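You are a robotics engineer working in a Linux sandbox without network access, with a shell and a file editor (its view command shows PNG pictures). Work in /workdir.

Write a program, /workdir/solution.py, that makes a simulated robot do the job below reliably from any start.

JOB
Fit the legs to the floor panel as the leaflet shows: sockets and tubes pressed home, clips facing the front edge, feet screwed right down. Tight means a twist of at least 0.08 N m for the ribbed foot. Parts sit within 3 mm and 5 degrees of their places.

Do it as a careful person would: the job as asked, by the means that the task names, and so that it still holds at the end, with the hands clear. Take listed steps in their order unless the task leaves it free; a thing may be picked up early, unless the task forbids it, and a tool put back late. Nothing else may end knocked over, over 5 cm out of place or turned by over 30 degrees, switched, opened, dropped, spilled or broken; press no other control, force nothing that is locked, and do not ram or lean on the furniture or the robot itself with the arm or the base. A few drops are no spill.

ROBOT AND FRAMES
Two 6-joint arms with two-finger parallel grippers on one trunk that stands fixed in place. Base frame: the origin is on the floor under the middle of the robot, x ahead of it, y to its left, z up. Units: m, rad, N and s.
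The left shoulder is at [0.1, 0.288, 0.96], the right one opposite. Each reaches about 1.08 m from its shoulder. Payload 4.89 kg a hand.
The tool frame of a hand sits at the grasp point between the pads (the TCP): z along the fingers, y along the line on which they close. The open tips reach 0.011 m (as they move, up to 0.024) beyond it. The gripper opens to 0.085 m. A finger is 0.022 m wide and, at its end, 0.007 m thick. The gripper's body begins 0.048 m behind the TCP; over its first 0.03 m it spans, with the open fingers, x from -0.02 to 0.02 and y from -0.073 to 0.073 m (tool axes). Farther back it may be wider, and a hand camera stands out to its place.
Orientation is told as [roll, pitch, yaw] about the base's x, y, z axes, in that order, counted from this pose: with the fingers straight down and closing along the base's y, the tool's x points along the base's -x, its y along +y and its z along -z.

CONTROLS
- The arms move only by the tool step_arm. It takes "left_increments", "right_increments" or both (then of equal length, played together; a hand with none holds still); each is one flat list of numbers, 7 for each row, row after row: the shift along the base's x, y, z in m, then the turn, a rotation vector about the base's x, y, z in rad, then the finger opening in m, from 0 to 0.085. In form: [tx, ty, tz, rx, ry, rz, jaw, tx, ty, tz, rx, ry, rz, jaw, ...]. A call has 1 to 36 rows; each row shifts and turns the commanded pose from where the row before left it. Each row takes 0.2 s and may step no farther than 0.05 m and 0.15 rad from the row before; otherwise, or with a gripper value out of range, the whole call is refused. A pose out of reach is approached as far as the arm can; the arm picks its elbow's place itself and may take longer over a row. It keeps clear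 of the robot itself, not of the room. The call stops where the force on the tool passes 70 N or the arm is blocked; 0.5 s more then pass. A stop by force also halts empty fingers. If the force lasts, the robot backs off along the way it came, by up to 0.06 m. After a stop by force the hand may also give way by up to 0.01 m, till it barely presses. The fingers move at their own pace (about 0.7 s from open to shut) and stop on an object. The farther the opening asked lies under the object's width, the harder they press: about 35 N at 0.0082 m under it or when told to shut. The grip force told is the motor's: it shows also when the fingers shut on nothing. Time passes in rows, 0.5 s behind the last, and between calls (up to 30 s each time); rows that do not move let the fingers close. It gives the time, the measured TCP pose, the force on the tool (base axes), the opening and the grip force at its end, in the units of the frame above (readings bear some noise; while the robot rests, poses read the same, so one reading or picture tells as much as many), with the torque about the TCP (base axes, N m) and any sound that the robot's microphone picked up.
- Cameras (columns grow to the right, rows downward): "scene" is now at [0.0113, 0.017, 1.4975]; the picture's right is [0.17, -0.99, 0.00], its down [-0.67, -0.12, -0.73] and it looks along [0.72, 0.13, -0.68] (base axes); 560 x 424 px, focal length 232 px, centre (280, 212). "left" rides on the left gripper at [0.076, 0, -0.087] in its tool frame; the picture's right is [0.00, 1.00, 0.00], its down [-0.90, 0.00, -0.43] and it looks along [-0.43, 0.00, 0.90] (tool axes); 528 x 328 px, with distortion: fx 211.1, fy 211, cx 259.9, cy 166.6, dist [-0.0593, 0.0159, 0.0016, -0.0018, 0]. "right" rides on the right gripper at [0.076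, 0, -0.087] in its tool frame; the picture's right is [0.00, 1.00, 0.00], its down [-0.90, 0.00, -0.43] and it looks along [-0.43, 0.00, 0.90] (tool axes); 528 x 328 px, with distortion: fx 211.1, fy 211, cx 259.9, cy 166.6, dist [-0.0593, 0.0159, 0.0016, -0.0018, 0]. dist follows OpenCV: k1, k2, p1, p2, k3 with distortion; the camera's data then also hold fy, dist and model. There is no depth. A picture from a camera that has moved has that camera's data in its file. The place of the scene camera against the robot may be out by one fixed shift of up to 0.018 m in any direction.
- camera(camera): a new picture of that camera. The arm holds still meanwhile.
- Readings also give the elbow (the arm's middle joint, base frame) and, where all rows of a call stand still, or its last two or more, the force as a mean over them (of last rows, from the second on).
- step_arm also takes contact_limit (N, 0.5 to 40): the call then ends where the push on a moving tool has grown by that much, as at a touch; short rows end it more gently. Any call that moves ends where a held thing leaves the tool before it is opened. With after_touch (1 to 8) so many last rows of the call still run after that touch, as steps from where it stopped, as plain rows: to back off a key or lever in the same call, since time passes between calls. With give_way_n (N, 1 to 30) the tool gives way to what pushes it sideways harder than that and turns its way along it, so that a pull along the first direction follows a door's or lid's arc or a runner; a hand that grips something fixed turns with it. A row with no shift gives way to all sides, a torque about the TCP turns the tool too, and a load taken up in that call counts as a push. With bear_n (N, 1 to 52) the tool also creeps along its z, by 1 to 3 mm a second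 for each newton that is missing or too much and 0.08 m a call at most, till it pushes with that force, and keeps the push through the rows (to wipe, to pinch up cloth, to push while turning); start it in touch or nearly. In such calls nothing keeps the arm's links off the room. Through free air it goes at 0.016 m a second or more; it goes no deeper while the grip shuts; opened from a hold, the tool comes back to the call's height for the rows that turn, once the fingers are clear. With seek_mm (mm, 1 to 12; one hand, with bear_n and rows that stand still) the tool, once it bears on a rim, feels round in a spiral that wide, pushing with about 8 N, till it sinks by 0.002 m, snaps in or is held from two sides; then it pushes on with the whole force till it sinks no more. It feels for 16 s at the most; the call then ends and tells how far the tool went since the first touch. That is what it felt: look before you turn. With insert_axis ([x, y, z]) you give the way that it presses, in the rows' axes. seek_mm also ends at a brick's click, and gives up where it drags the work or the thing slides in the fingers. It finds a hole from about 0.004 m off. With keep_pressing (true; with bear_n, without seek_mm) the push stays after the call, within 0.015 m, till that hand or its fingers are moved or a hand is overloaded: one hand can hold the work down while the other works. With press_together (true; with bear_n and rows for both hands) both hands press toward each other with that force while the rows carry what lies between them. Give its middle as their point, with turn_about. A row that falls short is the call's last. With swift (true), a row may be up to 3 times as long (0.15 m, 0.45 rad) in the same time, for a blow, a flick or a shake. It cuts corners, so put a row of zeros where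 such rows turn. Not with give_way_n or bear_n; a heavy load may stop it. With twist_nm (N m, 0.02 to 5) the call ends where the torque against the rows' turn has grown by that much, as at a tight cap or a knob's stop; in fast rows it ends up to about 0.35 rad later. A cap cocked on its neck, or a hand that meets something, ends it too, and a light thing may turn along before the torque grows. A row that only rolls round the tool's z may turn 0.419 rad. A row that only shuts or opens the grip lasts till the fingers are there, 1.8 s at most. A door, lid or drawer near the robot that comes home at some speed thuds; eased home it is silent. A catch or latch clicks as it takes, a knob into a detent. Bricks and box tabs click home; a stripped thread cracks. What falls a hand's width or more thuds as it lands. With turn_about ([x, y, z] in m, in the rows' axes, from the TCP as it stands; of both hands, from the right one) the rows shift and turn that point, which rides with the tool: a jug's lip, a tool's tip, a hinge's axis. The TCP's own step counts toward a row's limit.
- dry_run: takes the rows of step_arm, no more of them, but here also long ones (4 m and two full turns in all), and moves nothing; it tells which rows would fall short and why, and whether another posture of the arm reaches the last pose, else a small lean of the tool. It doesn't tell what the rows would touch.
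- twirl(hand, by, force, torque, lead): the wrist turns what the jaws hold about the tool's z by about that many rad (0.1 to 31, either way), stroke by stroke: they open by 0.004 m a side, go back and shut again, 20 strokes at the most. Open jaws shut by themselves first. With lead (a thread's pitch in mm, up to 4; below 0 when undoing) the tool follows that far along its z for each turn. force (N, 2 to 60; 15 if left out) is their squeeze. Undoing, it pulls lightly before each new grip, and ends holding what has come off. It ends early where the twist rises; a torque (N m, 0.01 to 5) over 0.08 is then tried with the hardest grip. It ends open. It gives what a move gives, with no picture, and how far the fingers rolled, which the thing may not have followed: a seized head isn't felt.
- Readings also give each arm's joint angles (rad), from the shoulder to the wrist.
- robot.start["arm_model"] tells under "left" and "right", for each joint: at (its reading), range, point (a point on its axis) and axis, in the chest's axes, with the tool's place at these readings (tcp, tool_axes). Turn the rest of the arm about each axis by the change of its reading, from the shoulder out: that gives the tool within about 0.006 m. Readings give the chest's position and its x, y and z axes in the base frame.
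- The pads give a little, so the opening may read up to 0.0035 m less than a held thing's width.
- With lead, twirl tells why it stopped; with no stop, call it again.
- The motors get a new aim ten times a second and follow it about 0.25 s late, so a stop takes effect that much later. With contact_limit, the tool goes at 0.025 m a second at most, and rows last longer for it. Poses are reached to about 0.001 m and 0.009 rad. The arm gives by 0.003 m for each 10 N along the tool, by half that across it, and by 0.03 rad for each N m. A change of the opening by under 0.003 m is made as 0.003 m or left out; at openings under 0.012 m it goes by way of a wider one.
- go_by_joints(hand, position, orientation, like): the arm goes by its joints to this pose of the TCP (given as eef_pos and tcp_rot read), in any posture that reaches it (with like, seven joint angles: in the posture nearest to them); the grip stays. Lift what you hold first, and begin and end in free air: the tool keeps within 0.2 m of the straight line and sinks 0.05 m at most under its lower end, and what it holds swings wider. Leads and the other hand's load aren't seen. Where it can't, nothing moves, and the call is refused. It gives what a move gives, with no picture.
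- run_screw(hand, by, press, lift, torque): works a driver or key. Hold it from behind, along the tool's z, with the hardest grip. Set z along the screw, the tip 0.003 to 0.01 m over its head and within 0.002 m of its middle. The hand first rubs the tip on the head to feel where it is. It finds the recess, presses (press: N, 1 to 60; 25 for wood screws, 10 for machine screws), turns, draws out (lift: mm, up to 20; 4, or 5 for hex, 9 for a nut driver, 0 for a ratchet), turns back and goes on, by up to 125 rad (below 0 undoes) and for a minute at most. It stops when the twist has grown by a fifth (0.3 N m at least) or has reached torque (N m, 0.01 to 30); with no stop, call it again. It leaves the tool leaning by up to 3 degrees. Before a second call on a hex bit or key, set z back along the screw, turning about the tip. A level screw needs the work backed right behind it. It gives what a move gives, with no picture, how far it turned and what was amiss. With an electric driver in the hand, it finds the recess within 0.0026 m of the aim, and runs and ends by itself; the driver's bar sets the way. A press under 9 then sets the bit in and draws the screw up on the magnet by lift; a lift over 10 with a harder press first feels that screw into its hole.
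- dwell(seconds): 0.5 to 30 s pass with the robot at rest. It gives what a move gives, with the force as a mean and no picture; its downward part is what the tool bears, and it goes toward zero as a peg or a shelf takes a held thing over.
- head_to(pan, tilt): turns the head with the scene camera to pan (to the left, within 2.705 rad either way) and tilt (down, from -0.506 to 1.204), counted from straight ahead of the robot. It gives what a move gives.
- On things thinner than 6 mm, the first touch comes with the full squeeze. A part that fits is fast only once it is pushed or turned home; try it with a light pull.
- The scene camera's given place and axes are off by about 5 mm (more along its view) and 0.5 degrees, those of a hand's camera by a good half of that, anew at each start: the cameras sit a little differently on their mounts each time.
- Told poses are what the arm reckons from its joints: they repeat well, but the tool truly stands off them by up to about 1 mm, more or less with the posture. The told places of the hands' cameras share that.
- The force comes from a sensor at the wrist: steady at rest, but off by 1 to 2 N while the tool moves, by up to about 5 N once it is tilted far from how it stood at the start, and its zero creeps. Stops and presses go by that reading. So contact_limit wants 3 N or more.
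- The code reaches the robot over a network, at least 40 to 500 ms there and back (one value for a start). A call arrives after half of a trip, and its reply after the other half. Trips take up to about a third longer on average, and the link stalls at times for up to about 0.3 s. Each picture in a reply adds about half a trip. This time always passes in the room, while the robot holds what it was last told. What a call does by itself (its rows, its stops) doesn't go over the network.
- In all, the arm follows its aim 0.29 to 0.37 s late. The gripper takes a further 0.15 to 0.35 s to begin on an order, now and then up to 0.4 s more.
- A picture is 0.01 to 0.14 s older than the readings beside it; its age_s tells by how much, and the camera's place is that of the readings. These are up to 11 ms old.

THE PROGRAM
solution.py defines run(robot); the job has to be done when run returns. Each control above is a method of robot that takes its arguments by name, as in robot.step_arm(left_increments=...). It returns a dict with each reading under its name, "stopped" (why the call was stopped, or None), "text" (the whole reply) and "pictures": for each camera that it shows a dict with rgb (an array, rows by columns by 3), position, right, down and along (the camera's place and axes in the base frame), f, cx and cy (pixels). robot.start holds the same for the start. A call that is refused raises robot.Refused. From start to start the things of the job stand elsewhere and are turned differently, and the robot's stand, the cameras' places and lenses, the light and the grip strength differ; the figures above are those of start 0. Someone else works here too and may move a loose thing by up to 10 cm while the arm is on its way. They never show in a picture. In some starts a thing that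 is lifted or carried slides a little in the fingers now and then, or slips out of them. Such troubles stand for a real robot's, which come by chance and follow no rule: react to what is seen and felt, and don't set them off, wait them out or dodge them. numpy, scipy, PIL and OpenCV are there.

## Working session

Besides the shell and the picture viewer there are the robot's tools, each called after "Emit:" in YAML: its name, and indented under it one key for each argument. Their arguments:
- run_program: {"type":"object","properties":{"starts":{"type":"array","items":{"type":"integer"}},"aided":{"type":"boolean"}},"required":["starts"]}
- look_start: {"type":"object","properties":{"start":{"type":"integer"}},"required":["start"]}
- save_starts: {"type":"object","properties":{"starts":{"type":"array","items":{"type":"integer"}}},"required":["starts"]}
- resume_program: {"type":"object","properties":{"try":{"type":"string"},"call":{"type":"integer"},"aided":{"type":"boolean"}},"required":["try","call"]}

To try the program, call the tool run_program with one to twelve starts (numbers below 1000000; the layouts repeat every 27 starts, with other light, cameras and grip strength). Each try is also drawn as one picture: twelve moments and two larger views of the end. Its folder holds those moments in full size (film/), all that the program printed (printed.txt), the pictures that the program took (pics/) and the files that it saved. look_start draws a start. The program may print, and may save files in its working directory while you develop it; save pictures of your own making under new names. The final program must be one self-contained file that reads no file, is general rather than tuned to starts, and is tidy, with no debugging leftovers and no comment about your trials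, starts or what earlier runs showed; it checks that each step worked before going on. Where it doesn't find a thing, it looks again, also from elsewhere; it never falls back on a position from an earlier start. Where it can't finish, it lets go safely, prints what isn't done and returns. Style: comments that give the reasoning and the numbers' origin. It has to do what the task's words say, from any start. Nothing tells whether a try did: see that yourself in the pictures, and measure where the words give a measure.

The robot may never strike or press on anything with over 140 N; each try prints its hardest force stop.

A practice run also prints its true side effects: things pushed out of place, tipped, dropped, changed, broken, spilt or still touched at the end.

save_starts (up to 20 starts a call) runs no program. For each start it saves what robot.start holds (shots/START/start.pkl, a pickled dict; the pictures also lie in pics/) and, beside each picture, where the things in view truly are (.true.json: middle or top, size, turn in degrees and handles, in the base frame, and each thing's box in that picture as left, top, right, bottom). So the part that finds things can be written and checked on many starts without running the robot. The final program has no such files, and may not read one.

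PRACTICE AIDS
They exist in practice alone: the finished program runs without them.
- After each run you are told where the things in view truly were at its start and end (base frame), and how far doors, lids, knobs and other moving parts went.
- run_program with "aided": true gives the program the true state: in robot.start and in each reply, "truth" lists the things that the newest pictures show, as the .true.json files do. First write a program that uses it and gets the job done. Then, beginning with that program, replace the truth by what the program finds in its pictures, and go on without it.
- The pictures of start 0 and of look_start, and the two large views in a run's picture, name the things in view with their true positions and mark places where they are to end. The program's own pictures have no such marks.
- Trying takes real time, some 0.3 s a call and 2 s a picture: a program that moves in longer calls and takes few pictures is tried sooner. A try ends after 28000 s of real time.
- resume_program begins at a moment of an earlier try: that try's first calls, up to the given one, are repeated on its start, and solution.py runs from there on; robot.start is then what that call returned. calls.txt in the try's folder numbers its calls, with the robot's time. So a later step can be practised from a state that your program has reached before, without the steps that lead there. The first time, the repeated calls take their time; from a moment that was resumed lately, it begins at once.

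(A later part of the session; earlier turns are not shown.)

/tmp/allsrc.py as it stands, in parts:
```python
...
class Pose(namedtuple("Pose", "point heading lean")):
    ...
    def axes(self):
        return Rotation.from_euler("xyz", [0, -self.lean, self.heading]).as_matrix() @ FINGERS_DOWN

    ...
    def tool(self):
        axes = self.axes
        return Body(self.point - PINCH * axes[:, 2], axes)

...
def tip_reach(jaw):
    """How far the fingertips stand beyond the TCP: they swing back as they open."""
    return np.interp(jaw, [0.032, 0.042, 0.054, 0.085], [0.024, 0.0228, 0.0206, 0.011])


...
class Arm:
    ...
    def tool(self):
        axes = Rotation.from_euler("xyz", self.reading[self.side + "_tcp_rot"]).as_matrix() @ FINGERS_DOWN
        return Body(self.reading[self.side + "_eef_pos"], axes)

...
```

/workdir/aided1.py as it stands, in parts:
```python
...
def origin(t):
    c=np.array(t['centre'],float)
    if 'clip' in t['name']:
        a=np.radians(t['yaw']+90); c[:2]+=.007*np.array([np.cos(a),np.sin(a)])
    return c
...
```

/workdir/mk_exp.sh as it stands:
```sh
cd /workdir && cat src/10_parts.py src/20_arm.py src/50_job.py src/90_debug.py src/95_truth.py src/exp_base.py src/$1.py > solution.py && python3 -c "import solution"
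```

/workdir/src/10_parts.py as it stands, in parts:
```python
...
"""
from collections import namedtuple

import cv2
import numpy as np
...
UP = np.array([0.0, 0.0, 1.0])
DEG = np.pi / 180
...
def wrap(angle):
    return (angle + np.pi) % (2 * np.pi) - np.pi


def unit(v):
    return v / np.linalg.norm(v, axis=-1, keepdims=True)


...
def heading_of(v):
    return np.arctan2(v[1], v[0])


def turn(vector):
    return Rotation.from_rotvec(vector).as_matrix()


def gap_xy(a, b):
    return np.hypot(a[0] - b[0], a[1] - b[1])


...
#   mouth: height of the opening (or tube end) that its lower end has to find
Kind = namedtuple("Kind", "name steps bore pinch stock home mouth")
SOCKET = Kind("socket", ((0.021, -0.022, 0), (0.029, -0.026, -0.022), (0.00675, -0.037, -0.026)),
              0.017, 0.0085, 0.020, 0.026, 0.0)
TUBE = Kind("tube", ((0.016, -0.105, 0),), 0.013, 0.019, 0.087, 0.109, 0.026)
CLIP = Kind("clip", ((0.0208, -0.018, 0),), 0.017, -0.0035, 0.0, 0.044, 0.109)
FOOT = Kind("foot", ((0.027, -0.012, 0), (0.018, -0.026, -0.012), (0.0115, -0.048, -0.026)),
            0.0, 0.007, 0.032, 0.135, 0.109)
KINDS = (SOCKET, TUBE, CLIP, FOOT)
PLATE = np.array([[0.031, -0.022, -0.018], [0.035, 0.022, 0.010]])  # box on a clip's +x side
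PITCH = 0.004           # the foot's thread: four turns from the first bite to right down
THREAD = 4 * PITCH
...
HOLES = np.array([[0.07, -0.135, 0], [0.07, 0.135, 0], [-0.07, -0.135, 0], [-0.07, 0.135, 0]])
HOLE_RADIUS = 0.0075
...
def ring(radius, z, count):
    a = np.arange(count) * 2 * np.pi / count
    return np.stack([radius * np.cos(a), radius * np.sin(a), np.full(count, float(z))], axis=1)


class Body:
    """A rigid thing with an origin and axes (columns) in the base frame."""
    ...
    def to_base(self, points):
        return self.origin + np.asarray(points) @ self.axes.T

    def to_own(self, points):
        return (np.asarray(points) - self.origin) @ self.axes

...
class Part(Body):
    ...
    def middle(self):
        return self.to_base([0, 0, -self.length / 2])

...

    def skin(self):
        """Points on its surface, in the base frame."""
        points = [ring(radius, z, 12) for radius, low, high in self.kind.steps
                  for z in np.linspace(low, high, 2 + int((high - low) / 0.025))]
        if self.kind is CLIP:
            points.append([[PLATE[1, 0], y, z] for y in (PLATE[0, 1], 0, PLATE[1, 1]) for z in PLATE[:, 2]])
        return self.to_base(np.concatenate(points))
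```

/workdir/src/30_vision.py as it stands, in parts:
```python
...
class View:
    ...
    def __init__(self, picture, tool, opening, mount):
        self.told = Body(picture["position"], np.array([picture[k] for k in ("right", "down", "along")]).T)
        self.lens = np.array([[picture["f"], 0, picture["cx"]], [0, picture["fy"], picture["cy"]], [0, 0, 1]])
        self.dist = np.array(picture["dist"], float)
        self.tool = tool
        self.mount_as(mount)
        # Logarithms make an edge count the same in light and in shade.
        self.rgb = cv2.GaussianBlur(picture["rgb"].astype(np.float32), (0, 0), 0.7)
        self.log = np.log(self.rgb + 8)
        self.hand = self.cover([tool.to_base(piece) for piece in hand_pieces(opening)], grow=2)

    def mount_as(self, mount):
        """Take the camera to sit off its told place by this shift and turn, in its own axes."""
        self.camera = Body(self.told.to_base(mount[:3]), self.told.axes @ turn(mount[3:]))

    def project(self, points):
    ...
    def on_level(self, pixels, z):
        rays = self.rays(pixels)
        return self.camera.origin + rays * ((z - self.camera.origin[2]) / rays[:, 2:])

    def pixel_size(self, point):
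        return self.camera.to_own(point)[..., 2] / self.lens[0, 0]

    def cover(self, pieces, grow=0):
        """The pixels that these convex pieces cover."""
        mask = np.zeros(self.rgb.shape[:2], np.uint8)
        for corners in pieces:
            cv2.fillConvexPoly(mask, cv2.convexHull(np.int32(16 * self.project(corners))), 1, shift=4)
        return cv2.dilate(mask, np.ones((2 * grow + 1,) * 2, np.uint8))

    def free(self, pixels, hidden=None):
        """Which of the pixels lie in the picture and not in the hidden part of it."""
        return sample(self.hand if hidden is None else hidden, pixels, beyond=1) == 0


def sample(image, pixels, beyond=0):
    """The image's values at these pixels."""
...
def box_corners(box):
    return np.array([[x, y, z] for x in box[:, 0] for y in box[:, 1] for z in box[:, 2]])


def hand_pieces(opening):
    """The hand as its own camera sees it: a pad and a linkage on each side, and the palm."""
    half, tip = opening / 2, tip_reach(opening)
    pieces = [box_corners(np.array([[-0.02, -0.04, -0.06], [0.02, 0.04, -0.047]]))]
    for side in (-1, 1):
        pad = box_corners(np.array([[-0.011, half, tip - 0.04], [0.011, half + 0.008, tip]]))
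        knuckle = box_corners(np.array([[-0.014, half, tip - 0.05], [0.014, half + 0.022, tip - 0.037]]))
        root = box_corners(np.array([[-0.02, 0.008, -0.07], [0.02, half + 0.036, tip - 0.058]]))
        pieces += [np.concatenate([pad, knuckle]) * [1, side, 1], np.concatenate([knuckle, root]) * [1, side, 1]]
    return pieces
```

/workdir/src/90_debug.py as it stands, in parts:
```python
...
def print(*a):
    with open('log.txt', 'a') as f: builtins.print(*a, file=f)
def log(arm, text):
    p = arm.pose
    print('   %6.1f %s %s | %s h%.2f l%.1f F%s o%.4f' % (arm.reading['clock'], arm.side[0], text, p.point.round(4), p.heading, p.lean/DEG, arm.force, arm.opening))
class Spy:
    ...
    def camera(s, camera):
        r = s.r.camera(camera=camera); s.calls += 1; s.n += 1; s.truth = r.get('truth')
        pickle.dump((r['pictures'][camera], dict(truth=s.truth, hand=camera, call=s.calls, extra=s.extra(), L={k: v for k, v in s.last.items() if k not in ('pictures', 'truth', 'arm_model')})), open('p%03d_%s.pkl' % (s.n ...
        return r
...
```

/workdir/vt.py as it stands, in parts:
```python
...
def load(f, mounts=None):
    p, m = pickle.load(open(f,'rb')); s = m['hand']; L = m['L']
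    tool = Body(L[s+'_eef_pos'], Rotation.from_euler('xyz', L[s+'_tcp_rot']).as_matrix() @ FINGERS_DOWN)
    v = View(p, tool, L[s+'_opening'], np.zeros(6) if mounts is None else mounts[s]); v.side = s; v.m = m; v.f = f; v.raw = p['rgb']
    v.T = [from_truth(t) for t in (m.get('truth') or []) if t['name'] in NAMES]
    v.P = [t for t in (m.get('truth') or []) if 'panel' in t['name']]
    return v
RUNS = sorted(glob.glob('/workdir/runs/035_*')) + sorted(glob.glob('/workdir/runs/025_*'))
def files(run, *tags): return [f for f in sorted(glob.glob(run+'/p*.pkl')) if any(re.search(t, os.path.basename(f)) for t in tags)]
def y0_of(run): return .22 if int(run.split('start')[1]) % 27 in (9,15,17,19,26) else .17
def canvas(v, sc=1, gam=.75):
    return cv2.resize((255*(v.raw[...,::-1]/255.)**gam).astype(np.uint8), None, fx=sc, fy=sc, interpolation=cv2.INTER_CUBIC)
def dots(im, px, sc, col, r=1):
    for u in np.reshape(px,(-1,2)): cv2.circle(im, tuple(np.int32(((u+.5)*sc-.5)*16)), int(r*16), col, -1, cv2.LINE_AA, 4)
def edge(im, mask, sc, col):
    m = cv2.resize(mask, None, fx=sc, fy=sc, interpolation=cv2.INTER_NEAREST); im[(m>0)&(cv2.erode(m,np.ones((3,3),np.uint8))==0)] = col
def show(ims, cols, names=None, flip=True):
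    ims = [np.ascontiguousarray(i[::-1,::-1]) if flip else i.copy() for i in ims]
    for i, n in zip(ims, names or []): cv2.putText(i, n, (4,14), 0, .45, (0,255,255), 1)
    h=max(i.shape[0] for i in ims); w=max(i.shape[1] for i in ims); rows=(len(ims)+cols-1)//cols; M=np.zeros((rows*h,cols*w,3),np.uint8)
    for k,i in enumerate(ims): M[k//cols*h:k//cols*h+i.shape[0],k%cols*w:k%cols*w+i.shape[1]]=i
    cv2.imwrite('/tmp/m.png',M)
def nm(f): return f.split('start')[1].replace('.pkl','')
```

View /tmp/m.png

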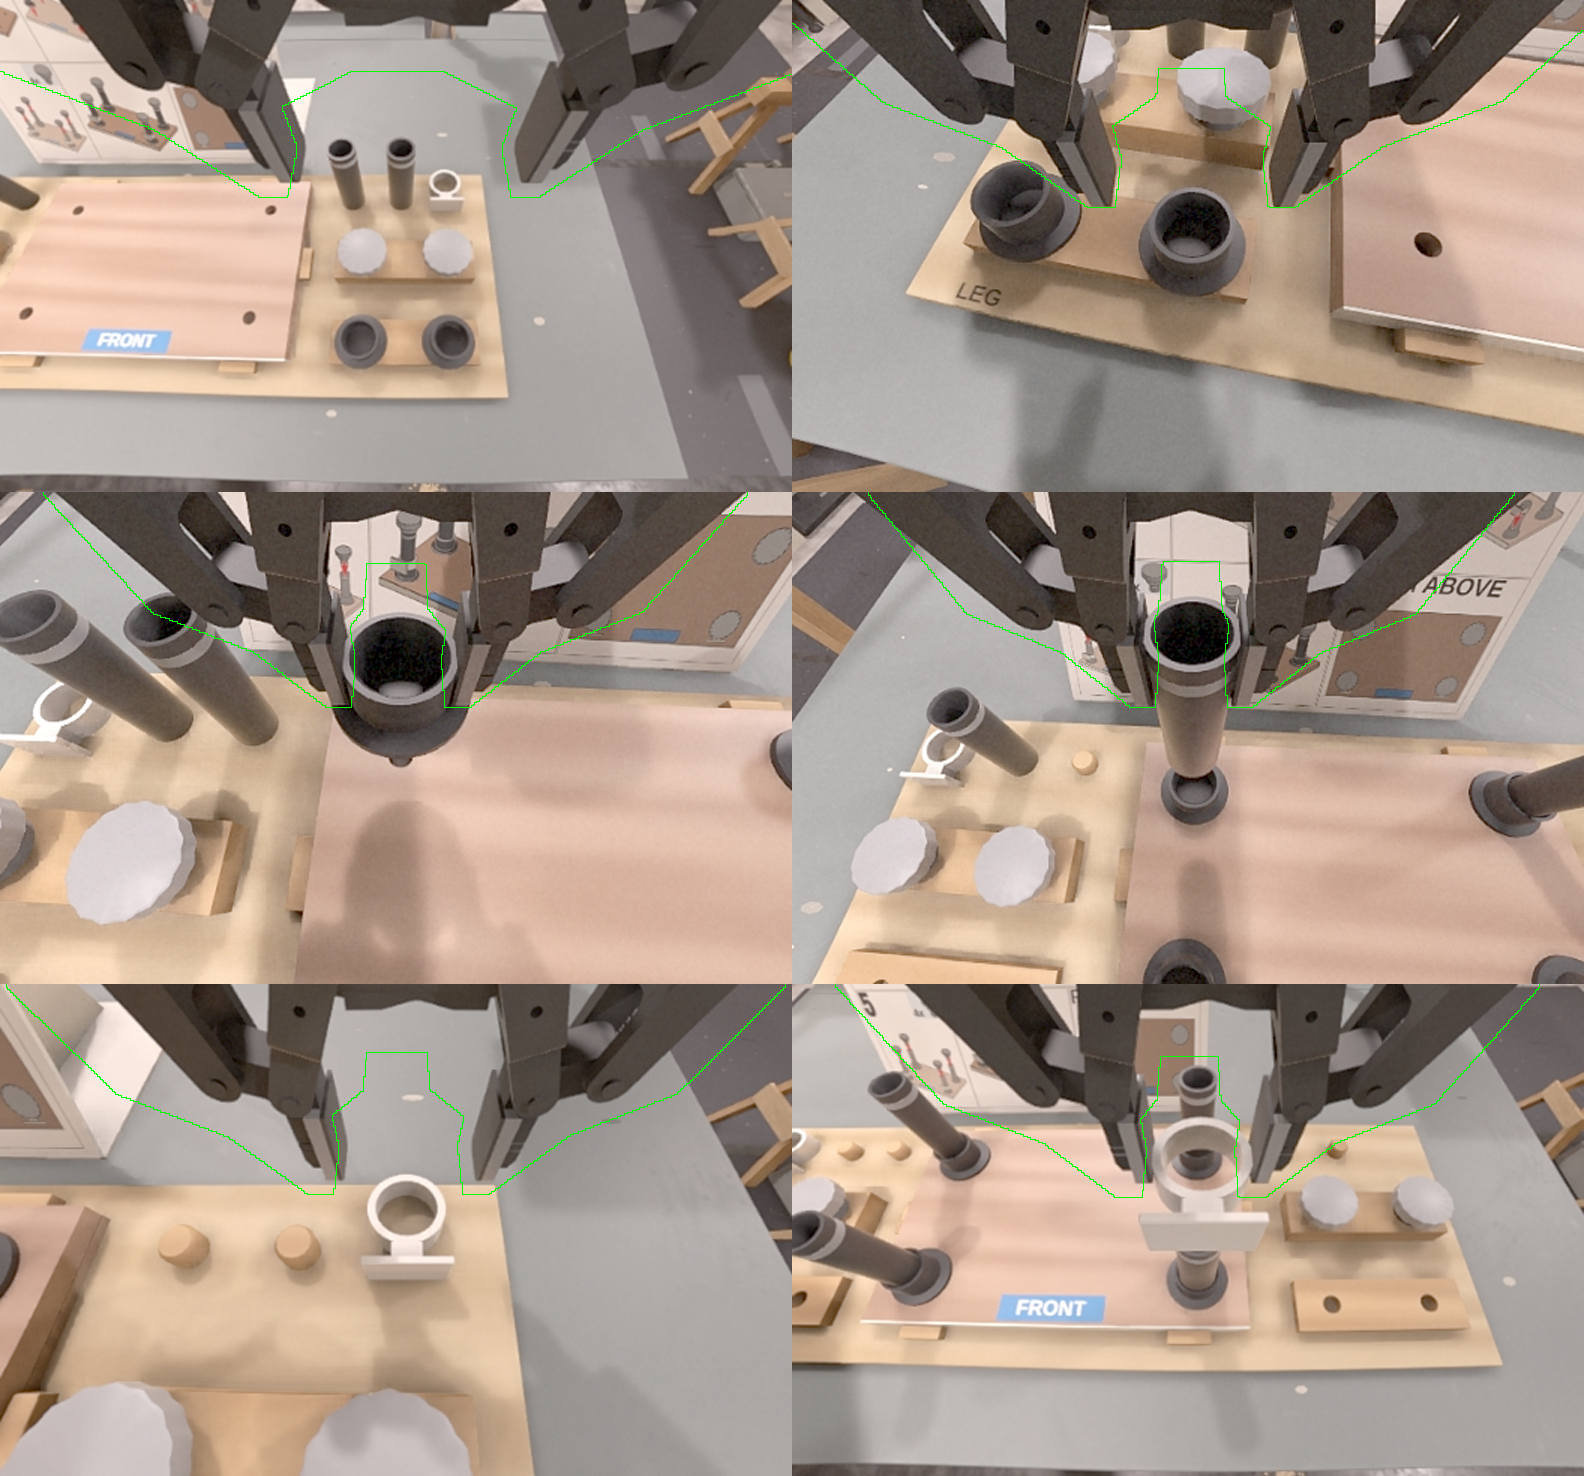

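```bash
cd /workdir; python3 - <<'EOF'
s=open('src/30_vision.py').read()
i=s.index('def hand_pieces')
s=s[:i]+'''def hand_pieces(opening):
    """The hand as its own camera sees it: a pad and a linkage on each side, and the palm."""
    half, tip = opening / 2, tip_reach(opening)
    pad = box_corners([[-0.011, half + 0.001, tip - 0.04], [0.011, half + 0.008, tip]])
    knuckle = box_corners([[-0.011, half + 0.004, tip - 0.05], [0.011, half + 0.019, tip - 0.036]])
    root = box_corners([[-0.018, 0.012, -0.07], [0.018, half + 0.03, tip - 0.06]])
    finger = [np.concatenate([pad, knuckle]), np.concatenate([knuckle, root])]
    palm = box_corners([[-0.02, -0.04, -0.07], [0.02, 0.04, -0.055]])
    return [palm] + [piece * [1, side, 1] for piece in finger for side in (-1, 1)]


# ---------------------------------------------------------------- finding the panel

LABEL = np.array([[-0.1, y, 0] for y in (-0.042, -0.038, 0.038, 0.042)])  # the blue ends of FRONT


def dark_spots(view):
    """The middle (pixels) and the longer width of each small dark spot on a reddish ground."""
    red = view.rgb[..., 0]
    ground = cv2.morphologyEx(red, cv2.MORPH_CLOSE, np.ones((31, 31), np.uint8))
    # A hole's wall has about half the face's brightness, so its edge is at three quarters.
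    count, labels, boxes, middles = cv2.connectedComponentsWithStats(np.uint8(red < 0.7 * ground))
    spots = []
    for label in range(1, count):
        left, top, width, height, area = boxes[label]
        if area < 10 or max(width, height) > 30:
            continue
        rows, columns = np.nonzero(labels[top:top + height, left:left + width] == label)
        short, long = 4 * np.sqrt(np.linalg.eigvalsh(np.cov(rows, columns)) + 1e-6)
        around = middles[label] + ring(long / 2 + 3, 0, 12)[:, :2]
        colour = sample(view.log, around)
        if (area > 0.9 * np.pi * short * long / 4 and short > 0.3 * long and view.free(around).all()
                and np.ptp(colour[:, 0]) < 0.5 and (colour[:, 0] - colour[:, 2]).min() > 0.1):
            spots.append((*middles[label], long))
    return np.reshape(spots, (-1, 3))


def match_holes(view, spots, panel, within):
    """Pairs of a hole's index and the spot that shows it."""
    pairs = []
    for index, hole in enumerate(panel.to_base(HOLES)):
        size = view.pixel_size(hole)
        for spot in spots:
            if (np.hypot(*(spot[:2] - view.project(hole))) * size < within
                    and 0.7 < spot[2] * size / (2 * HOLE_RADIUS) < 1.6):
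                pairs.append((index, spot[:2]))
    return pairs


def find_panel(view):
    """The panel, from a view of its blue label and of three holes or more; None without that.

    Any two spots are tried as the front holes. Their known spacing gives the panel's height.
    """
    spots = dark_spots(view)
    spacing = HOLES[3, 1] - HOLES[2, 1]
    for right, left in permutations(spots[:, :2], 2):
        a, b = view.on_level([right, left], view.camera.origin[2] - 1) - view.camera.origin
        depth = spacing / np.linalg.norm(b - a)
        panel = Body(np.zeros(3), turn(UP * (heading_of(b - a) - np.pi / 2)))
        panel.origin = view.camera.origin + depth * a - panel.axes @ HOLES[2]
        colour = sample(view.log, view.project(panel.to_base(LABEL)))
        if np.median(colour[:, 2] - colour[:, 0]) > 0.2 and len(match_holes(view, spots, panel, 0.008)) >= 3:
            return panel
    return None


def calibrate(views, panel):
    """Fit the panel's place and each camera's mount to the holes seen in these views of each hand.

    The mounts are told to about 3 mm and 0.3 degrees, and a socket has to be set within 1 mm.
    Returns the panel and the mounts.
    """
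    sightings = [(hand, view, *pair) for hand, own in enumerate(views) for view in own
                 for pair in match_holes(view, dark_spots(view), panel, 0.015)]
    spread = np.tile([0.003, 0.003, 0.004, 0.006, 0.006, 0.006], len(views))

    def unpack(x):
        return (Body(panel.origin + 0.01 * x[:3], panel.axes @ turn(UP * 0.01 * x[3])),
                (x[4:] * spread).reshape(-1, 6))

    def misses(x):
        body, mounts = unpack(x)
        errors = [x[4:]]
        for hand, view, index, pixel in sightings:
            view.mount_as(mounts[hand])
            hole = body.to_base(HOLES[index])
            # A third of a pixel for the spot, and 0.4 mm for where the arm truly stands.
            errors.append((view.project(hole) - pixel) / np.hypot(0.3, 0.0004 / view.pixel_size(hole)))
        return np.concatenate(errors)

    fit = least_squares(misses, np.zeros(4 + len(spread)), loss="soft_l1", f_scale=2.0)
    calibrate.info = (len(sightings), np.sqrt(np.mean(misses(fit.x)[len(spread):] ** 2)), fit)
    return unpack(fit.x)
'''
s=s.replace("    return np.array([[x, y, z] for x in box[:, 0] for y in box[:, 1] for z in box[:, 2]])","    return np.array(list(product(*np.transpose(box))))")
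open('src/30_vision.py','w').write(s)
s=open('src/10_parts.py').read()
s=s.replace("from collections import namedtuple\n","from collections import namedtuple\nfrom itertools import permutations, product\n")
open('src/10_parts.py','w').write(s)
EOF
cat > /tmp/t2.py <<'EOF'
from vt import *
np.set_printoptions(suppress=True, linewidth=200, precision=2)
out={}
for R in RUNS:
    V=[load(f) for f in files(R,'survey','cal')]
    ps=[find_panel(v) for v in V]
    print(R[-12:], ''.join('.' if p is None else '#' for p in ps), len(V))
    ok=[p for p in ps if p is not None]
    for p in ok:
        d=p.origin-[.82,y0_of(R),.77]
        if np.abs(d).max()>.008: print('   off',d*1000,p.heading)
    panel,m=calibrate([[v for v in V if v.side==s] for s in ('left','right')],ok[0])
    print('   ',calibrate.info[:2],(panel.origin-[.82,y0_of(R),.77])*1000,round(panel.heading/DEG,2),m[0]*1000,m[1]*1000)
    out[R]=(panel.origin,panel.axes,dict(left=m[0],right=m[1]))
pickle.dump(out,open('/tmp/cal.pkl','wb'))
EOF
time ./py /tmp/t2.py
```

```text
/035_start10 ..##.......#.... 16
    (38, np.float64(0.3926909692304668)) [ 0.83 -0.23  0.13] 0.02 [-1.95 -2.41 -0.02 -0.94  2.51  0.36] [ 0.04 -2.16  3.31  1.21  0.28  6.8 ]
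/035_start11 #.##.......#.... 16
    (40, np.float64(0.5276977661518887)) [ 0.38  0.1  -1.15] 0.09 [ 2.49  0.49  0.04 -3.99  1.47 -8.6 ] [  1.21   2.16   3.54  -5.8    2.27 -10.19]
/035_start12 #.##............ 16
    (39, np.float64(0.42019569024443304)) [ 0.09 -1.22 -0.11] -0.08 [-0.97  1.93  3.35 -4.46  4.36 -3.11] [ 3.04 -2.89 -4.55  2.65  2.92 -0.74]
/035_start13 #.##.......#.... 16
    (40, np.float64(0.6522864671062407)) [-0.48 -0.77 -0.39] -0.02 [ 1.71  0.41 -1.97  0.45  8.14  1.74] [-0.14 -0.19  2.31 -2.49  0.87  2.04]
/035_start14 #.##.......#.... 16
    (40, np.float64(0.4756475689814667)) [-0.44  0.09 -0.92] 0.05 [-1.94  0.74 -0.97  0.63 -2.67  2.18] [ 2.02 -1.12 -3.03  1.16 -3.14  5.5 ]
/035_start15 #.##.......#.... 16
    (39, np.float64(0.4344875286695774)) [ 0.38 -1.07 -0.99] 0.02 [-0.73 -0.26 -0.67 -1.66  8.55  1.1 ] [ 3.94 -0.57  1.21 -4.34 -1.35 -4.5 ]
/035_start16 ..##.......#.... 16
    (39, np.float64(0.5264364792495063)) [-1.01  0.45 -0.71] 0.08 [-1.89 -0.04  1.83  1.79  1.82 -4.86] [-0.94  1.55  8.85 -4.91 -2.17  0.61]
s/035_start7 #.##.......#.... 16
    (39, np.float64(1.2327761148299008)) [ 0.34 -0.63 -0.79] -0.15 [-2.3   1.21 -2.24 -0.2  -2.28 -0.75] [  4.68   1.79  -2.85  -1.32 -15.49  -0.13]
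s/025_start3 #.##.......#.... 16
    (40, np.float64(0.3786156440716496)) [-0.63 -0.79 -0.27] 0.0 [-1.17 -0.06 -0.83  0.62  5.4   0.38] [ 0.42  3.08 -2.19  0.38 -2.65  0.61]
s/025_start4 #.##.......#.... 16
    (40, np.float64(0.5847300769642763)) [ 0.03  1.02 -1.31] -0.01 [ 3.39 -0.71  1.92  2.19  1.51  4.32] [ 1.93  0.15 -2.58  2.51  4.19 -2.73]
s/025_start5 ..##.......#.... 16
    (38, np.float64(0.4680331739002755)) [ 0.12  0.61 -0.01] 0.06 [ 1.12  0.99 -0.74 -2.33  1.64 -5.16] [-0.35 -1.53  0.75  1.8  -0.36 -0.05]
s/025_start9 ..##............ 16
    (38, np.float64(0.4103427047419692)) [-0.83  1.09  0.22] 0.11 [-2.2   0.59 -0.04 -3.85 -0.12 -1.04] [ 1.83  1.98 -0.21 -6.48 -1.92 -0.88]
real	0m8.808s
user	0m8.856s
sys	0m0.298s
```

```bash
cd /workdir; python3 - <<'EOF'
s=open('src/30_vision.py').read()
s=s.replace('loss="soft_l1", f_scale=2.0)','loss="cauchy", f_scale=2.0)')
s+='''

# ---------------------------------------------------------------- finding the parts

Outline = namedtuple("Outline", "points pixels normals loops")


def trace(view, corners, spacing):
    """Evenly spaced points round the outline of a convex piece, with their pixels and normals."""
    own = view.camera.to_own(corners)
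    flat = np.float32(own[:, :2] / np.maximum(own[:, 2:], 0.01))
    loop = cv2.convexHull(flat, returnPoints=False)[:, 0]
    loop = np.append(loop, loop[0])
    along = np.append(0, np.cumsum(np.linalg.norm(np.diff(flat[loop], axis=0), axis=1))) * view.lens[0, 0]
    stops = np.linspace(0, along[-1], int(np.clip(along[-1] / spacing, 8, 150)), endpoint=False)
    points = np.column_stack([np.interp(stops, along, corners[loop, i]) for i in range(3)])
    pixels = view.project(points)
    normals = unit((np.roll(pixels, -1, axis=0) - np.roll(pixels, 1, axis=0)) @ [[0, -1], [1, 0]] + 1e-9)
    return points, pixels, normals


def outline(view, part, spacing=2.5):
    """Where the part's edges should lie in the view: its silhouette, and the mouth of its bore."""
    pieces = part.pieces()
    whole = view.cover(pieces)
    loops = []
    for corners in pieces:
        points, pixels, normals = trace(view, corners, spacing)
        outer = sample(whole, pixels + 1.5 * normals) == 0
        loops.append((points[outer], pixels[outer], normals[outer], np.zeros(outer.sum(), int)))
    if part.kind.bore and unit(part.to_own(view.camera.origin))[2] > 0.3:
        points, pixels, normals = trace(view, part.to_base(ring(part.kind.bore, 0, 32)), spacing)
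        loops.append((points, pixels, normals, np.ones(len(points), int)))
    return Outline(*map(np.concatenate, zip(*loops)))


def step_across(kind, inside, outside):
    """How much a pair of colours looks like this kind's edge. Black parts are darker than any ground."""
    if kind.black:
        return (outside - inside).mean(axis=-1)
    return np.sqrt(((outside - inside) ** 2).mean(axis=-1))


def hidden_by(view, others):
    return view.hand | view.cover([piece for other in others for piece in other.pieces()], grow=1)


def refine(views, part, spread, frame=np.eye(3), others=(), reach=(5, 4, 3, 2, 2)):
    """Move the part's outline onto the nearest edges in the views.

    The spread is how far its place may be off, along and about the frame's axes. Returns the part
    and the share of its visible outline that found an edge.
    """
    start, x = part, np.zeros(6)
    spread, hidden = np.array(spread), [hidden_by(view, others) for view in views]
    share = 0.0
    for width in reach:
        rows, misses, weights = [], [], []
        for view, mask in zip(views, hidden):
            line = outline(view, part)
            seen = view.free(line.pixels, mask) & view.free(line.pixels + 2 * line.normals, mask)
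            points, pixels, normals, loops = (field[seen] for field in line)
            if not len(points):
                continue
            offsets = np.arange(-width - 1, width + 1.01, 0.25)
            profile = sample(view.soft, pixels[:, None] + offsets[:, None] * normals[:, None])
            steps = step_across(part.kind, profile[:, :-8], profile[:, 8:])
            offsets = offsets[4:-4]
            peaks = np.pad((steps[:, 1:-1] >= steps[:, :-2]) & (steps[:, 1:-1] >= steps[:, 2:]), ((0, 0), (1, 1)))
            merit = np.minimum(steps, 3 * EDGE) * peaks * np.exp(-(offsets / width) ** 2)
            misses.append(offsets[merit.argmax(axis=1)])
            weights.append(np.clip(merit.max(axis=1) / EDGE - 0.4, 0, 1))
            moves = [np.broadcast_to(a, points.shape) for a in frame.T] + [np.cross(a, points - part.middle) for a in frame.T]
            slopes = [((view.project(points + 1e-4 * move) - pixels) * normals).sum(axis=1) / 1e-4 for move in moves]
            # Blur moves all of an edge outward or inward alike, so each loop may swell a little.
            rows.append(np.column_stack([np.array(slopes).T * spread, 0.3 * (loops == 0), 0.3 * (loops == 1)]))
        if not rows:
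            return start, 0.0
        rows, misses, weights = map(np.concatenate, (rows, misses, weights))
        so_far, change = np.append(x, [0, 0]), np.zeros(8)
        for scale in (width, width / 2, width / 4, width / 4):
            trust = weights / (1 + ((misses - rows @ change) / scale) ** 2)
            change = np.linalg.solve(rows.T * trust @ rows + np.eye(8), rows.T * trust @ misses - so_far)
        x += change[:6]
        part = start.moved(frame @ (x * spread)[:3], frame @ (x * spread)[3:])
        share = np.mean((weights > 0.2) & (abs(misses - rows @ change) < 1.0))
    refine.info = (change[6:] * .3, len(misses))
    return part, share
'''
s=s.replace("        self.log = np.log(self.rgb + 8)\n","        self.log = np.log(self.rgb + 8)\n        self.soft = np.sqrt(self.rgb) / 4\n")
s=s.replace('Outline = namedtuple(','EDGE = 0.1\nOutline = namedtuple(')
open('src/30_vision.py','w').write(s)
s=open('src/10_parts.py').read()
s=s.replace('"name steps bore pinch stock home mouth")','"name black steps bore pinch stock home mouth")')
s=s.replace('Kind("socket", (','Kind("socket", True, (').replace('Kind("tube", (','Kind("tube", True, (').replace('Kind("clip", (','Kind("clip", False, (').replace('Kind("foot", (','Kind("foot", False, (')
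s=s.replace('''PITCH = 0.004 ''','''NECK = np.array([[0.019, -0.007, -0.018], [0.031, 0.007, 0.0]])     # joins the plate to the ring
PITCH = 0.004 ''')
s=s.replace('''    def skin(self):''','''    def moved(self, shift, rotation=(0, 0, 0)):
        """A copy, shifted and turned about its middle."""
        matrix = turn(rotation)
        return Part(self.kind, self.middle + shift + matrix @ (self.origin - self.middle), matrix @ self.axes)

    def pieces(self):
        """The corners of the convex pieces that show of it; upright, its lowest step is in a hole."""
        steps = self.kind.steps
        shown = steps if self.tilt > 10 * DEG else steps[:1 + (self.kind is SOCKET)]
        pieces = [np.concatenate([ring(radius, low, 32), ring(radius, high, 32)]) for radius, low, high in shown]
        if self.kind is CLIP:
            pieces += [box_corners(PLATE), box_corners(NECK)]
        return [self.to_base(piece) for piece in pieces]

    def skin(self):''')
open('src/10_parts.py','w').write(s)
EOF
./py /tmp/t2.py | tail -12; cat >> vt.py <<'EOF'
CAL = pickle.load(open('/tmp/cal.pkl','rb')) if os.path.exists('/tmp/cal.pkl') else {}
def crop(im, v, p, sc, half):
    c = np.int32(v.project(p)*sc); h = int(half*sc); im = np.pad(im, ((h,h),(h,h),(0,0))); return im[max(c[1],0):max(c[1],0)+2*h, max(c[0],0):max(c[0],0)+2*h]
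def draw(im, v, part, sc, col=(0,255,0), others=()):
    o = outline(v, part, 3); dots(im, o.pixels[v.free(o.pixels, hidden_by(v, others))], sc, col, 1)
EOF
cat > /tmp/t3.py <<'EOF'
from vt import *
np.set_printoptions(suppress=True, linewidth=200, precision=2)
R=RUNS[2]; ims=[]; N=[]
for f in files(R,'near'):
    v=load(f,CAL[R][2]); k=f.split('_')[-2]
    p=min([p for p in v.T if p.kind.name==k],key=lambda p:gap_xy(p.origin,v.tool.origin))
    oth=[q for q in v.T if q is not p]
    q,sh=refine([v],p,[.003,.003,.0003,0,0,.1*(k=='clip')],others=oth)
    print(nm(f),(q.origin-p.origin)*1000,round(wrap(q.heading-p.heading)/DEG,1),round(sh,2),refine.info)
    im=canvas(v,3); draw(im,v,q,3,others=oth); ims.append(crop(im,v,p.middle,3,52)); N.append(nm(f))
show(ims,5,N)
EOF
./py /tmp/t3.py
```

```text
/035_start16 ..##.......#.... 16
    (39, np.float64(0.527829374538275)) [-1.01  0.45 -0.76] 0.08 [-1.91 -0.06  1.89  1.8   1.86 -4.76] [-0.97  1.49  8.89 -5.01 -2.08  0.56]
s/035_start7 #.##.......#.... 16
    (39, np.float64(1.2443148932015249)) [ 0.35 -0.66 -1.  ] -0.15 [-2.38  0.96 -2.08 -0.55 -2.19 -0.7 ] [  4.78   1.56  -2.69  -1.47 -15.75  -0.12]
s/025_start3 #.##.......#.... 16
    (40, np.float64(0.37857962518999244)) [-0.63 -0.79 -0.27] 0.0 [-1.18 -0.05 -0.83  0.64  5.43  0.38] [ 0.42  3.08 -2.19  0.38 -2.64  0.61]
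s/025_start4 #.##.......#.... 16
    (40, np.float64(0.5856446581351399)) [ 0.03  1.02 -1.29] -0.01 [ 3.39 -0.7   1.92  2.23  1.48  4.28] [ 1.93  0.15 -2.61  2.47  4.15 -2.74]
s/025_start5 ..##.......#.... 16
    (38, np.float64(0.4686481190621451)) [ 0.12  0.6  -0.01] 0.06 [ 1.11  1.   -0.74 -2.3   1.67 -5.12] [-0.35 -1.53  0.75  1.81 -0.36 -0.04]
s/025_start9 ..##............ 16
    (38, np.float64(0.41101429062323896)) [-0.83  1.1   0.2 ] 0.11 [-2.19  0.58 -0.02 -3.85 -0.15 -1.03] [ 1.82  1.96 -0.19 -6.49 -1.87 -0.89]
12/p018_socket_near [ 0.13 -0.98  0.14] 0.0 0.81 (array([0.03, 0.55]), 149)
12/p022_socket_near [ 0.35 -0.88  0.08] 0.0 0.8 (array([-0.06,  0.59]), 150)
12/p026_socket_near [-0.35 -0.62  0.06] 0.0 0.91 (array([-0.07,  0.5 ]), 142)
12/p030_socket_near [ 0.44 -1.04  0.07] 0.0 0.78 (array([-0.12,  0.64]), 151)
12/p034_tube_near [-0.12 -0.65 -0.03] 0.0 0.93 (array([-0.19,  0.03]), 137)
12/p038_tube_near [ 0.52 -0.79  0.01] 0.0 0.88 (array([-0.06,  0.11]), 129)
12/p042_tube_near [ 0.34 -0.91  0.01] 0.0 0.88 (array([-0.06,  0.02]), 129)
12/p046_tube_near [ 0.5  -0.67  0.03] 0.0 0.85 (array([-0.02,  0.1 ]), 129)
12/p050_clip_near [-0.17 -1.08  0.05] 0.4 0.93 (array([-0.  , -0.43]), 161)
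12/p054_clip_near [ 0.32 -0.84 -0.  ] -0.2 0.96 (array([-0.01, -0.4 ]), 169)
12/p058_foot_near [ 0.09 -0.61 -0.03] 0.0 0.87 (array([-0.13,  0.  ]), 92)
12/p064_foot_near [-0.28 -1.11 -0.07] 0.0 0.97 (array([-0.25,  0.  ]), 91)
12/p070_foot_near [-0.42 -1.11 -0.03] 0.0 0.89 (array([-0.11,  0.  ]), 87)
12/p076_foot_near [-0.04 -0.85 -0.04] 0.0 0.96 (array([-0.16,  0.  ]), 91)
```

View /tmp/m.png

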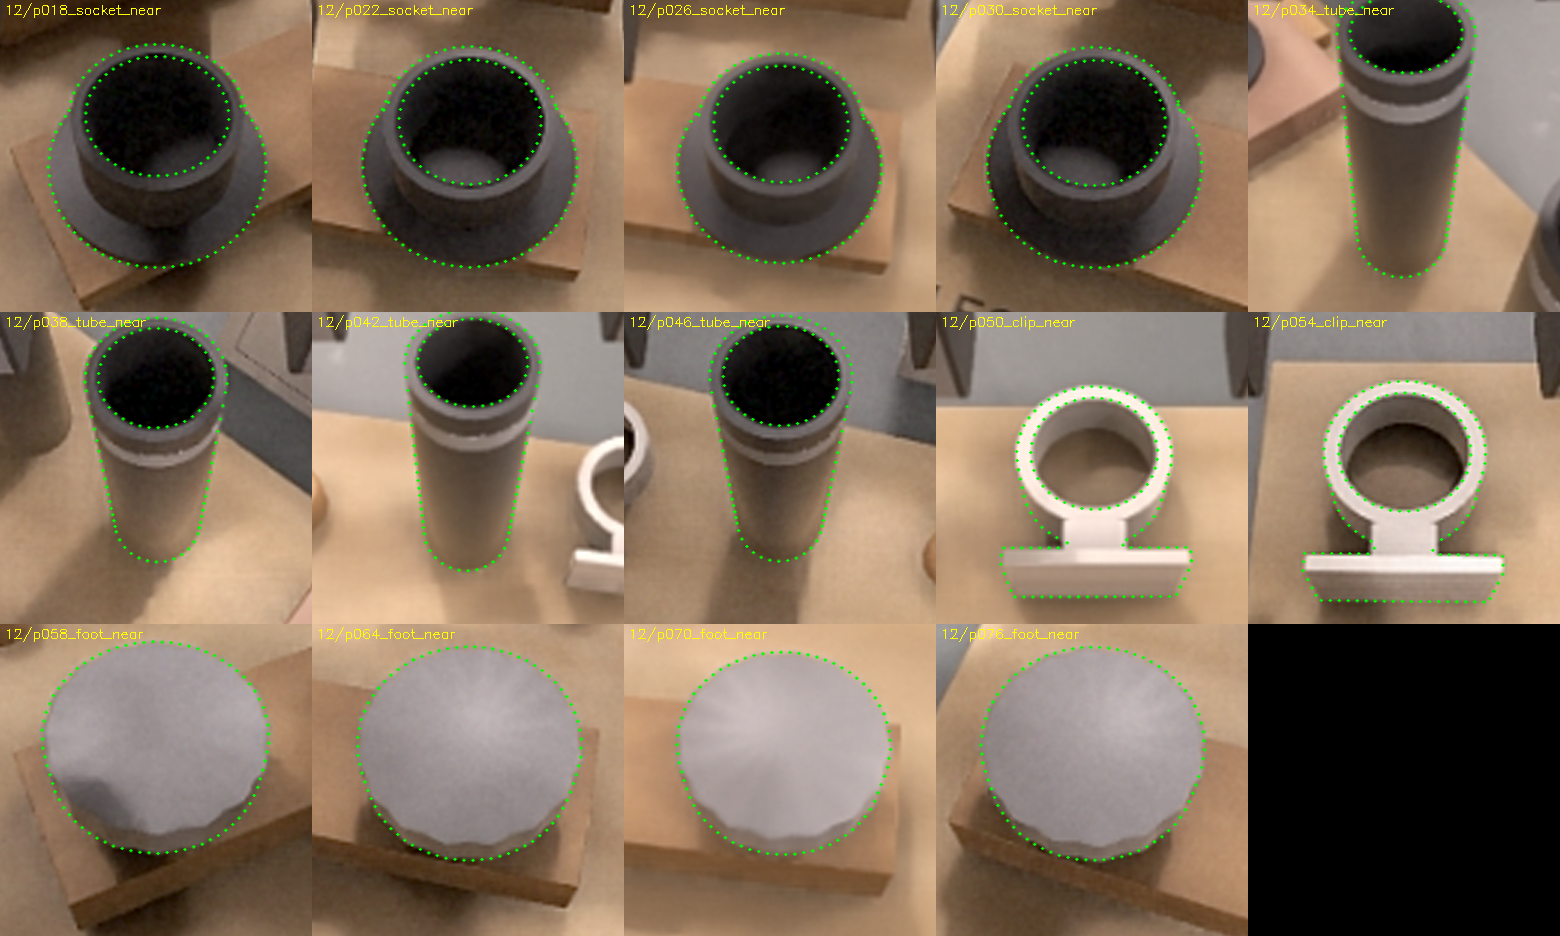

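```bash
cd /workdir; python3 - <<'EOF'
s=open('src/10_parts.py').read()
s=s.replace("            0.0, 0.007, 0.032, 0.135, 0.109)","            0.0265, 0.007, 0.032, 0.135, 0.109)")
open('src/10_parts.py','w').write(s)
EOF
cat > /tmp/t4.py <<'EOF'
from vt import *
np.set_printoptions(suppress=True, linewidth=200, precision=2)
S={}
for R in RUNS:
  off=CAL[R][0]-[.82,y0_of(R),.77]
  for f in files(R,'near'):
    v=load(f,CAL[R][2]); k=f.split('_')[-2]
    c=[p for p in v.T if p.kind.name==k]
    if not c: continue
    p=min(c,key=lambda p:gap_xy(p.origin,v.tool.origin)).moved(off)
    if gap_xy(p.origin,v.tool.origin)>.02: continue
    oth=[q.moved(off) for q in v.T if np.linalg.norm(q.origin-p.origin)>.01]
    q,sh=refine([v],p,[.003,.003,.0003,0,0,.1*(k=='clip')],others=oth)
    d=(q.origin-p.origin)*1000; ah=unit(v.tool.axes[:,0]*[1,1,0])*-1; lf=np.cross(UP,ah)
    S.setdefault(k,[]).append([d@ah,d@lf,d[2],wrap(q.heading-p.heading)/DEG,sh,*(refine.info[0]*v.pixel_size(p.origin)*1000)])
for k,a in S.items():
    a=np.array(a); print(k,len(a),'mean',a.mean(0),'sd',a.std(0),'min',a.min(0),'max',a.max(0))
EOF
./py /tmp/t4.py
```

```text
socket 48 mean [ 0.16  0.1   0.05  0.    0.82 -0.08  0.31] sd [0.27 0.42 0.04 0.   0.08 0.06 0.09] min [-0.49 -0.9  -0.05  0.    0.64 -0.24  0.1 ] max [0.63 1.8  0.14 0.   1.   0.05 0.46]
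tube 46 mean [ 0.56  0.18 -0.01  0.    0.87 -0.09 -0.03] sd [0.31 0.49 0.03 0.   0.06 0.06 0.09] min [-0.12 -0.63 -0.11  0.    0.75 -0.29 -0.23] max [1.55 1.91 0.06 0.   0.99 0.03 0.12]
clip 23 mean [ 0.31  0.23 -0.01  0.04  0.92  0.02 -0.4 ] sd [0.4  0.38 0.04 0.39 0.03 0.05 0.08] min [-0.71 -0.51 -0.08 -0.87  0.87 -0.11 -0.57] max [ 1.03  0.97  0.07  0.7   0.98  0.13 -0.28]
foot 46 mean [-0.29  0.01  0.04  0.    0.92 -0.1   0.25] sd [0.3  0.39 0.03 0.   0.02 0.04 0.05] min [-0.99 -0.77 -0.03  0.    0.87 -0.2   0.14] max [ 0.46  1.59  0.09  0.    0.95 -0.02  0.33]
```

```bash
cd /workdir; sed -i 's/              0.017, 0.0085/              0.0173, 0.0085/; s/((0.0208, -0.018, 0),), 0.017,/((0.0208, -0.018, 0),), 0.0166,/; s/            0.0265, 0.007/            0.0267, 0.007/' src/10_parts.py
cat > /tmp/t5.py <<'EOF'
from vt import *
np.set_printoptions(suppress=True, linewidth=200, precision=2)
S={}; ims=[]; N=[]
for R in RUNS[:8]:
  off=CAL[R][0]-[.82,y0_of(R),.77]
  for f in files(R,'held'):
    v=load(f,CAL[R][2]); k,o,A=v.m['extra'][v.side]; K={k.name:k for k in KINDS}[k]
    p=Part(K,v.tool.to_base(o),v.tool.axes@A)
    t=min([q for q in v.T if q.kind is K],key=lambda q:np.linalg.norm(q.origin-p.origin))
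    oth=[q.moved(off) for q in v.T if q is not t and q.kind.black and K.black]
    fr=np.column_stack([np.cross(v.tool.axes[:,1],UP),v.tool.axes[:,1],UP])
    q,sh=refine([v],p,[.002,.0015,.002,0.005,0.03,.1*(k=='clip')],fr,others=oth)
    d=(q.lower_end-t.lower_end-off)*1000@fr; d2=(q.origin-t.origin-off)*1000@fr
    S.setdefault(k,[]).append([*d,*d2,v.tool.to_own(q.origin)[1]*1000,(q.axes[:,2]@fr[:,0])/DEG,t.t['tilt'],wrap(q.heading-t.heading)/DEG*(k=='clip'),sh,*(refine.info[0]*v.pixel_size(p.origin)*1000)])
    if R==RUNS[1]:
        im=canvas(v,2.5,.6); draw(im,v,q,2.5,others=oth); ims.append(crop(im,v,p.middle,2.5,62)); N.append(nm(f))
print('lower end (ahead,left,up), origin, tool y, tilt, true tilt, dyaw, share, swell')
for k,a in S.items():
    a=np.array(a); print(k,len(a),'\n mean',a.mean(0),'\n sd  ',a.std(0),'\n min ',a.min(0),'\n max ',a.max(0))
show(ims,5,N)
EOF
./py /tmp/t5.py
```

```text
lower end (ahead,left,up), origin, tool y, tilt, true tilt, dyaw, share, swell
socket 32 
 mean [ 0.41  0.04 -0.37  0.46  0.08 -0.37 -0.14  0.08  0.44  0.    0.9  -0.16  0.14] 
 sd   [0.54 0.54 0.56 0.56 0.54 0.56 0.59 0.49 0.5  0.   0.06 0.03 0.05] 
 min  [-0.93 -1.25 -1.41 -0.7  -0.98 -1.42 -1.16 -0.94  0.   -0.    0.76 -0.21 -0.02] 
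 max  [ 1.35  1.53  0.61  1.44  1.94  0.6   1.02  1.02  1.   -0.    0.99 -0.07  0.23]
tube 31 
 mean [ 0.75  0.31 -0.13  0.61  0.39 -0.13  0.07 -0.08  0.42  0.    0.83 -0.08  0.02] 
 sd   [0.56 0.75 0.58 0.84 0.76 0.58 0.53 0.45 0.49 0.   0.1  0.03 0.03] 
 min  [-0.23 -1.19 -1.45 -1.21 -0.95 -1.46 -0.73 -0.78  0.    0.    0.65 -0.16 -0.04] 
 max  [ 1.97  2.01  0.9   2.27  2.35  0.9   1.13  1.36  1.    0.    0.99 -0.02  0.08]
clip 15 
 mean [ 0.83  0.38  0.01  0.51  0.38  0.01 -0.04 -1.03  0.33  0.09  0.92  0.03 -0.05] 
 sd   [0.34 0.52 0.28 0.3  0.46 0.28 0.61 0.69 0.6  0.26 0.02 0.03 0.04] 
 min  [-0.18 -0.21 -0.36 -0.39 -0.11 -0.36 -1.1  -3.4   0.   -0.47  0.86 -0.02 -0.13] 
 max  [ 1.39  1.65  0.7   0.98  1.55  0.7   1.15 -0.37  2.    0.51  0.95  0.08  0.02]
foot 31 
 mean [ 0.62  0.16 -0.63 -0.03  0.1  -0.64 -0.11 -0.78  0.26  0.    0.8  -0.1   0.08] 
 sd   [0.56 0.55 0.45 0.35 0.57 0.44 0.59 0.53 0.44 0.   0.08 0.02 0.02] 
 min  [-0.69 -0.95 -1.74 -0.8  -0.63 -1.75 -1.27 -2.39  0.    0.    0.62 -0.14  0.02] 
 max  [ 1.78  1.57  0.47  0.66  2.28  0.44  1.04  0.13  1.    0.    0.9  -0.04  0.1 ]
```

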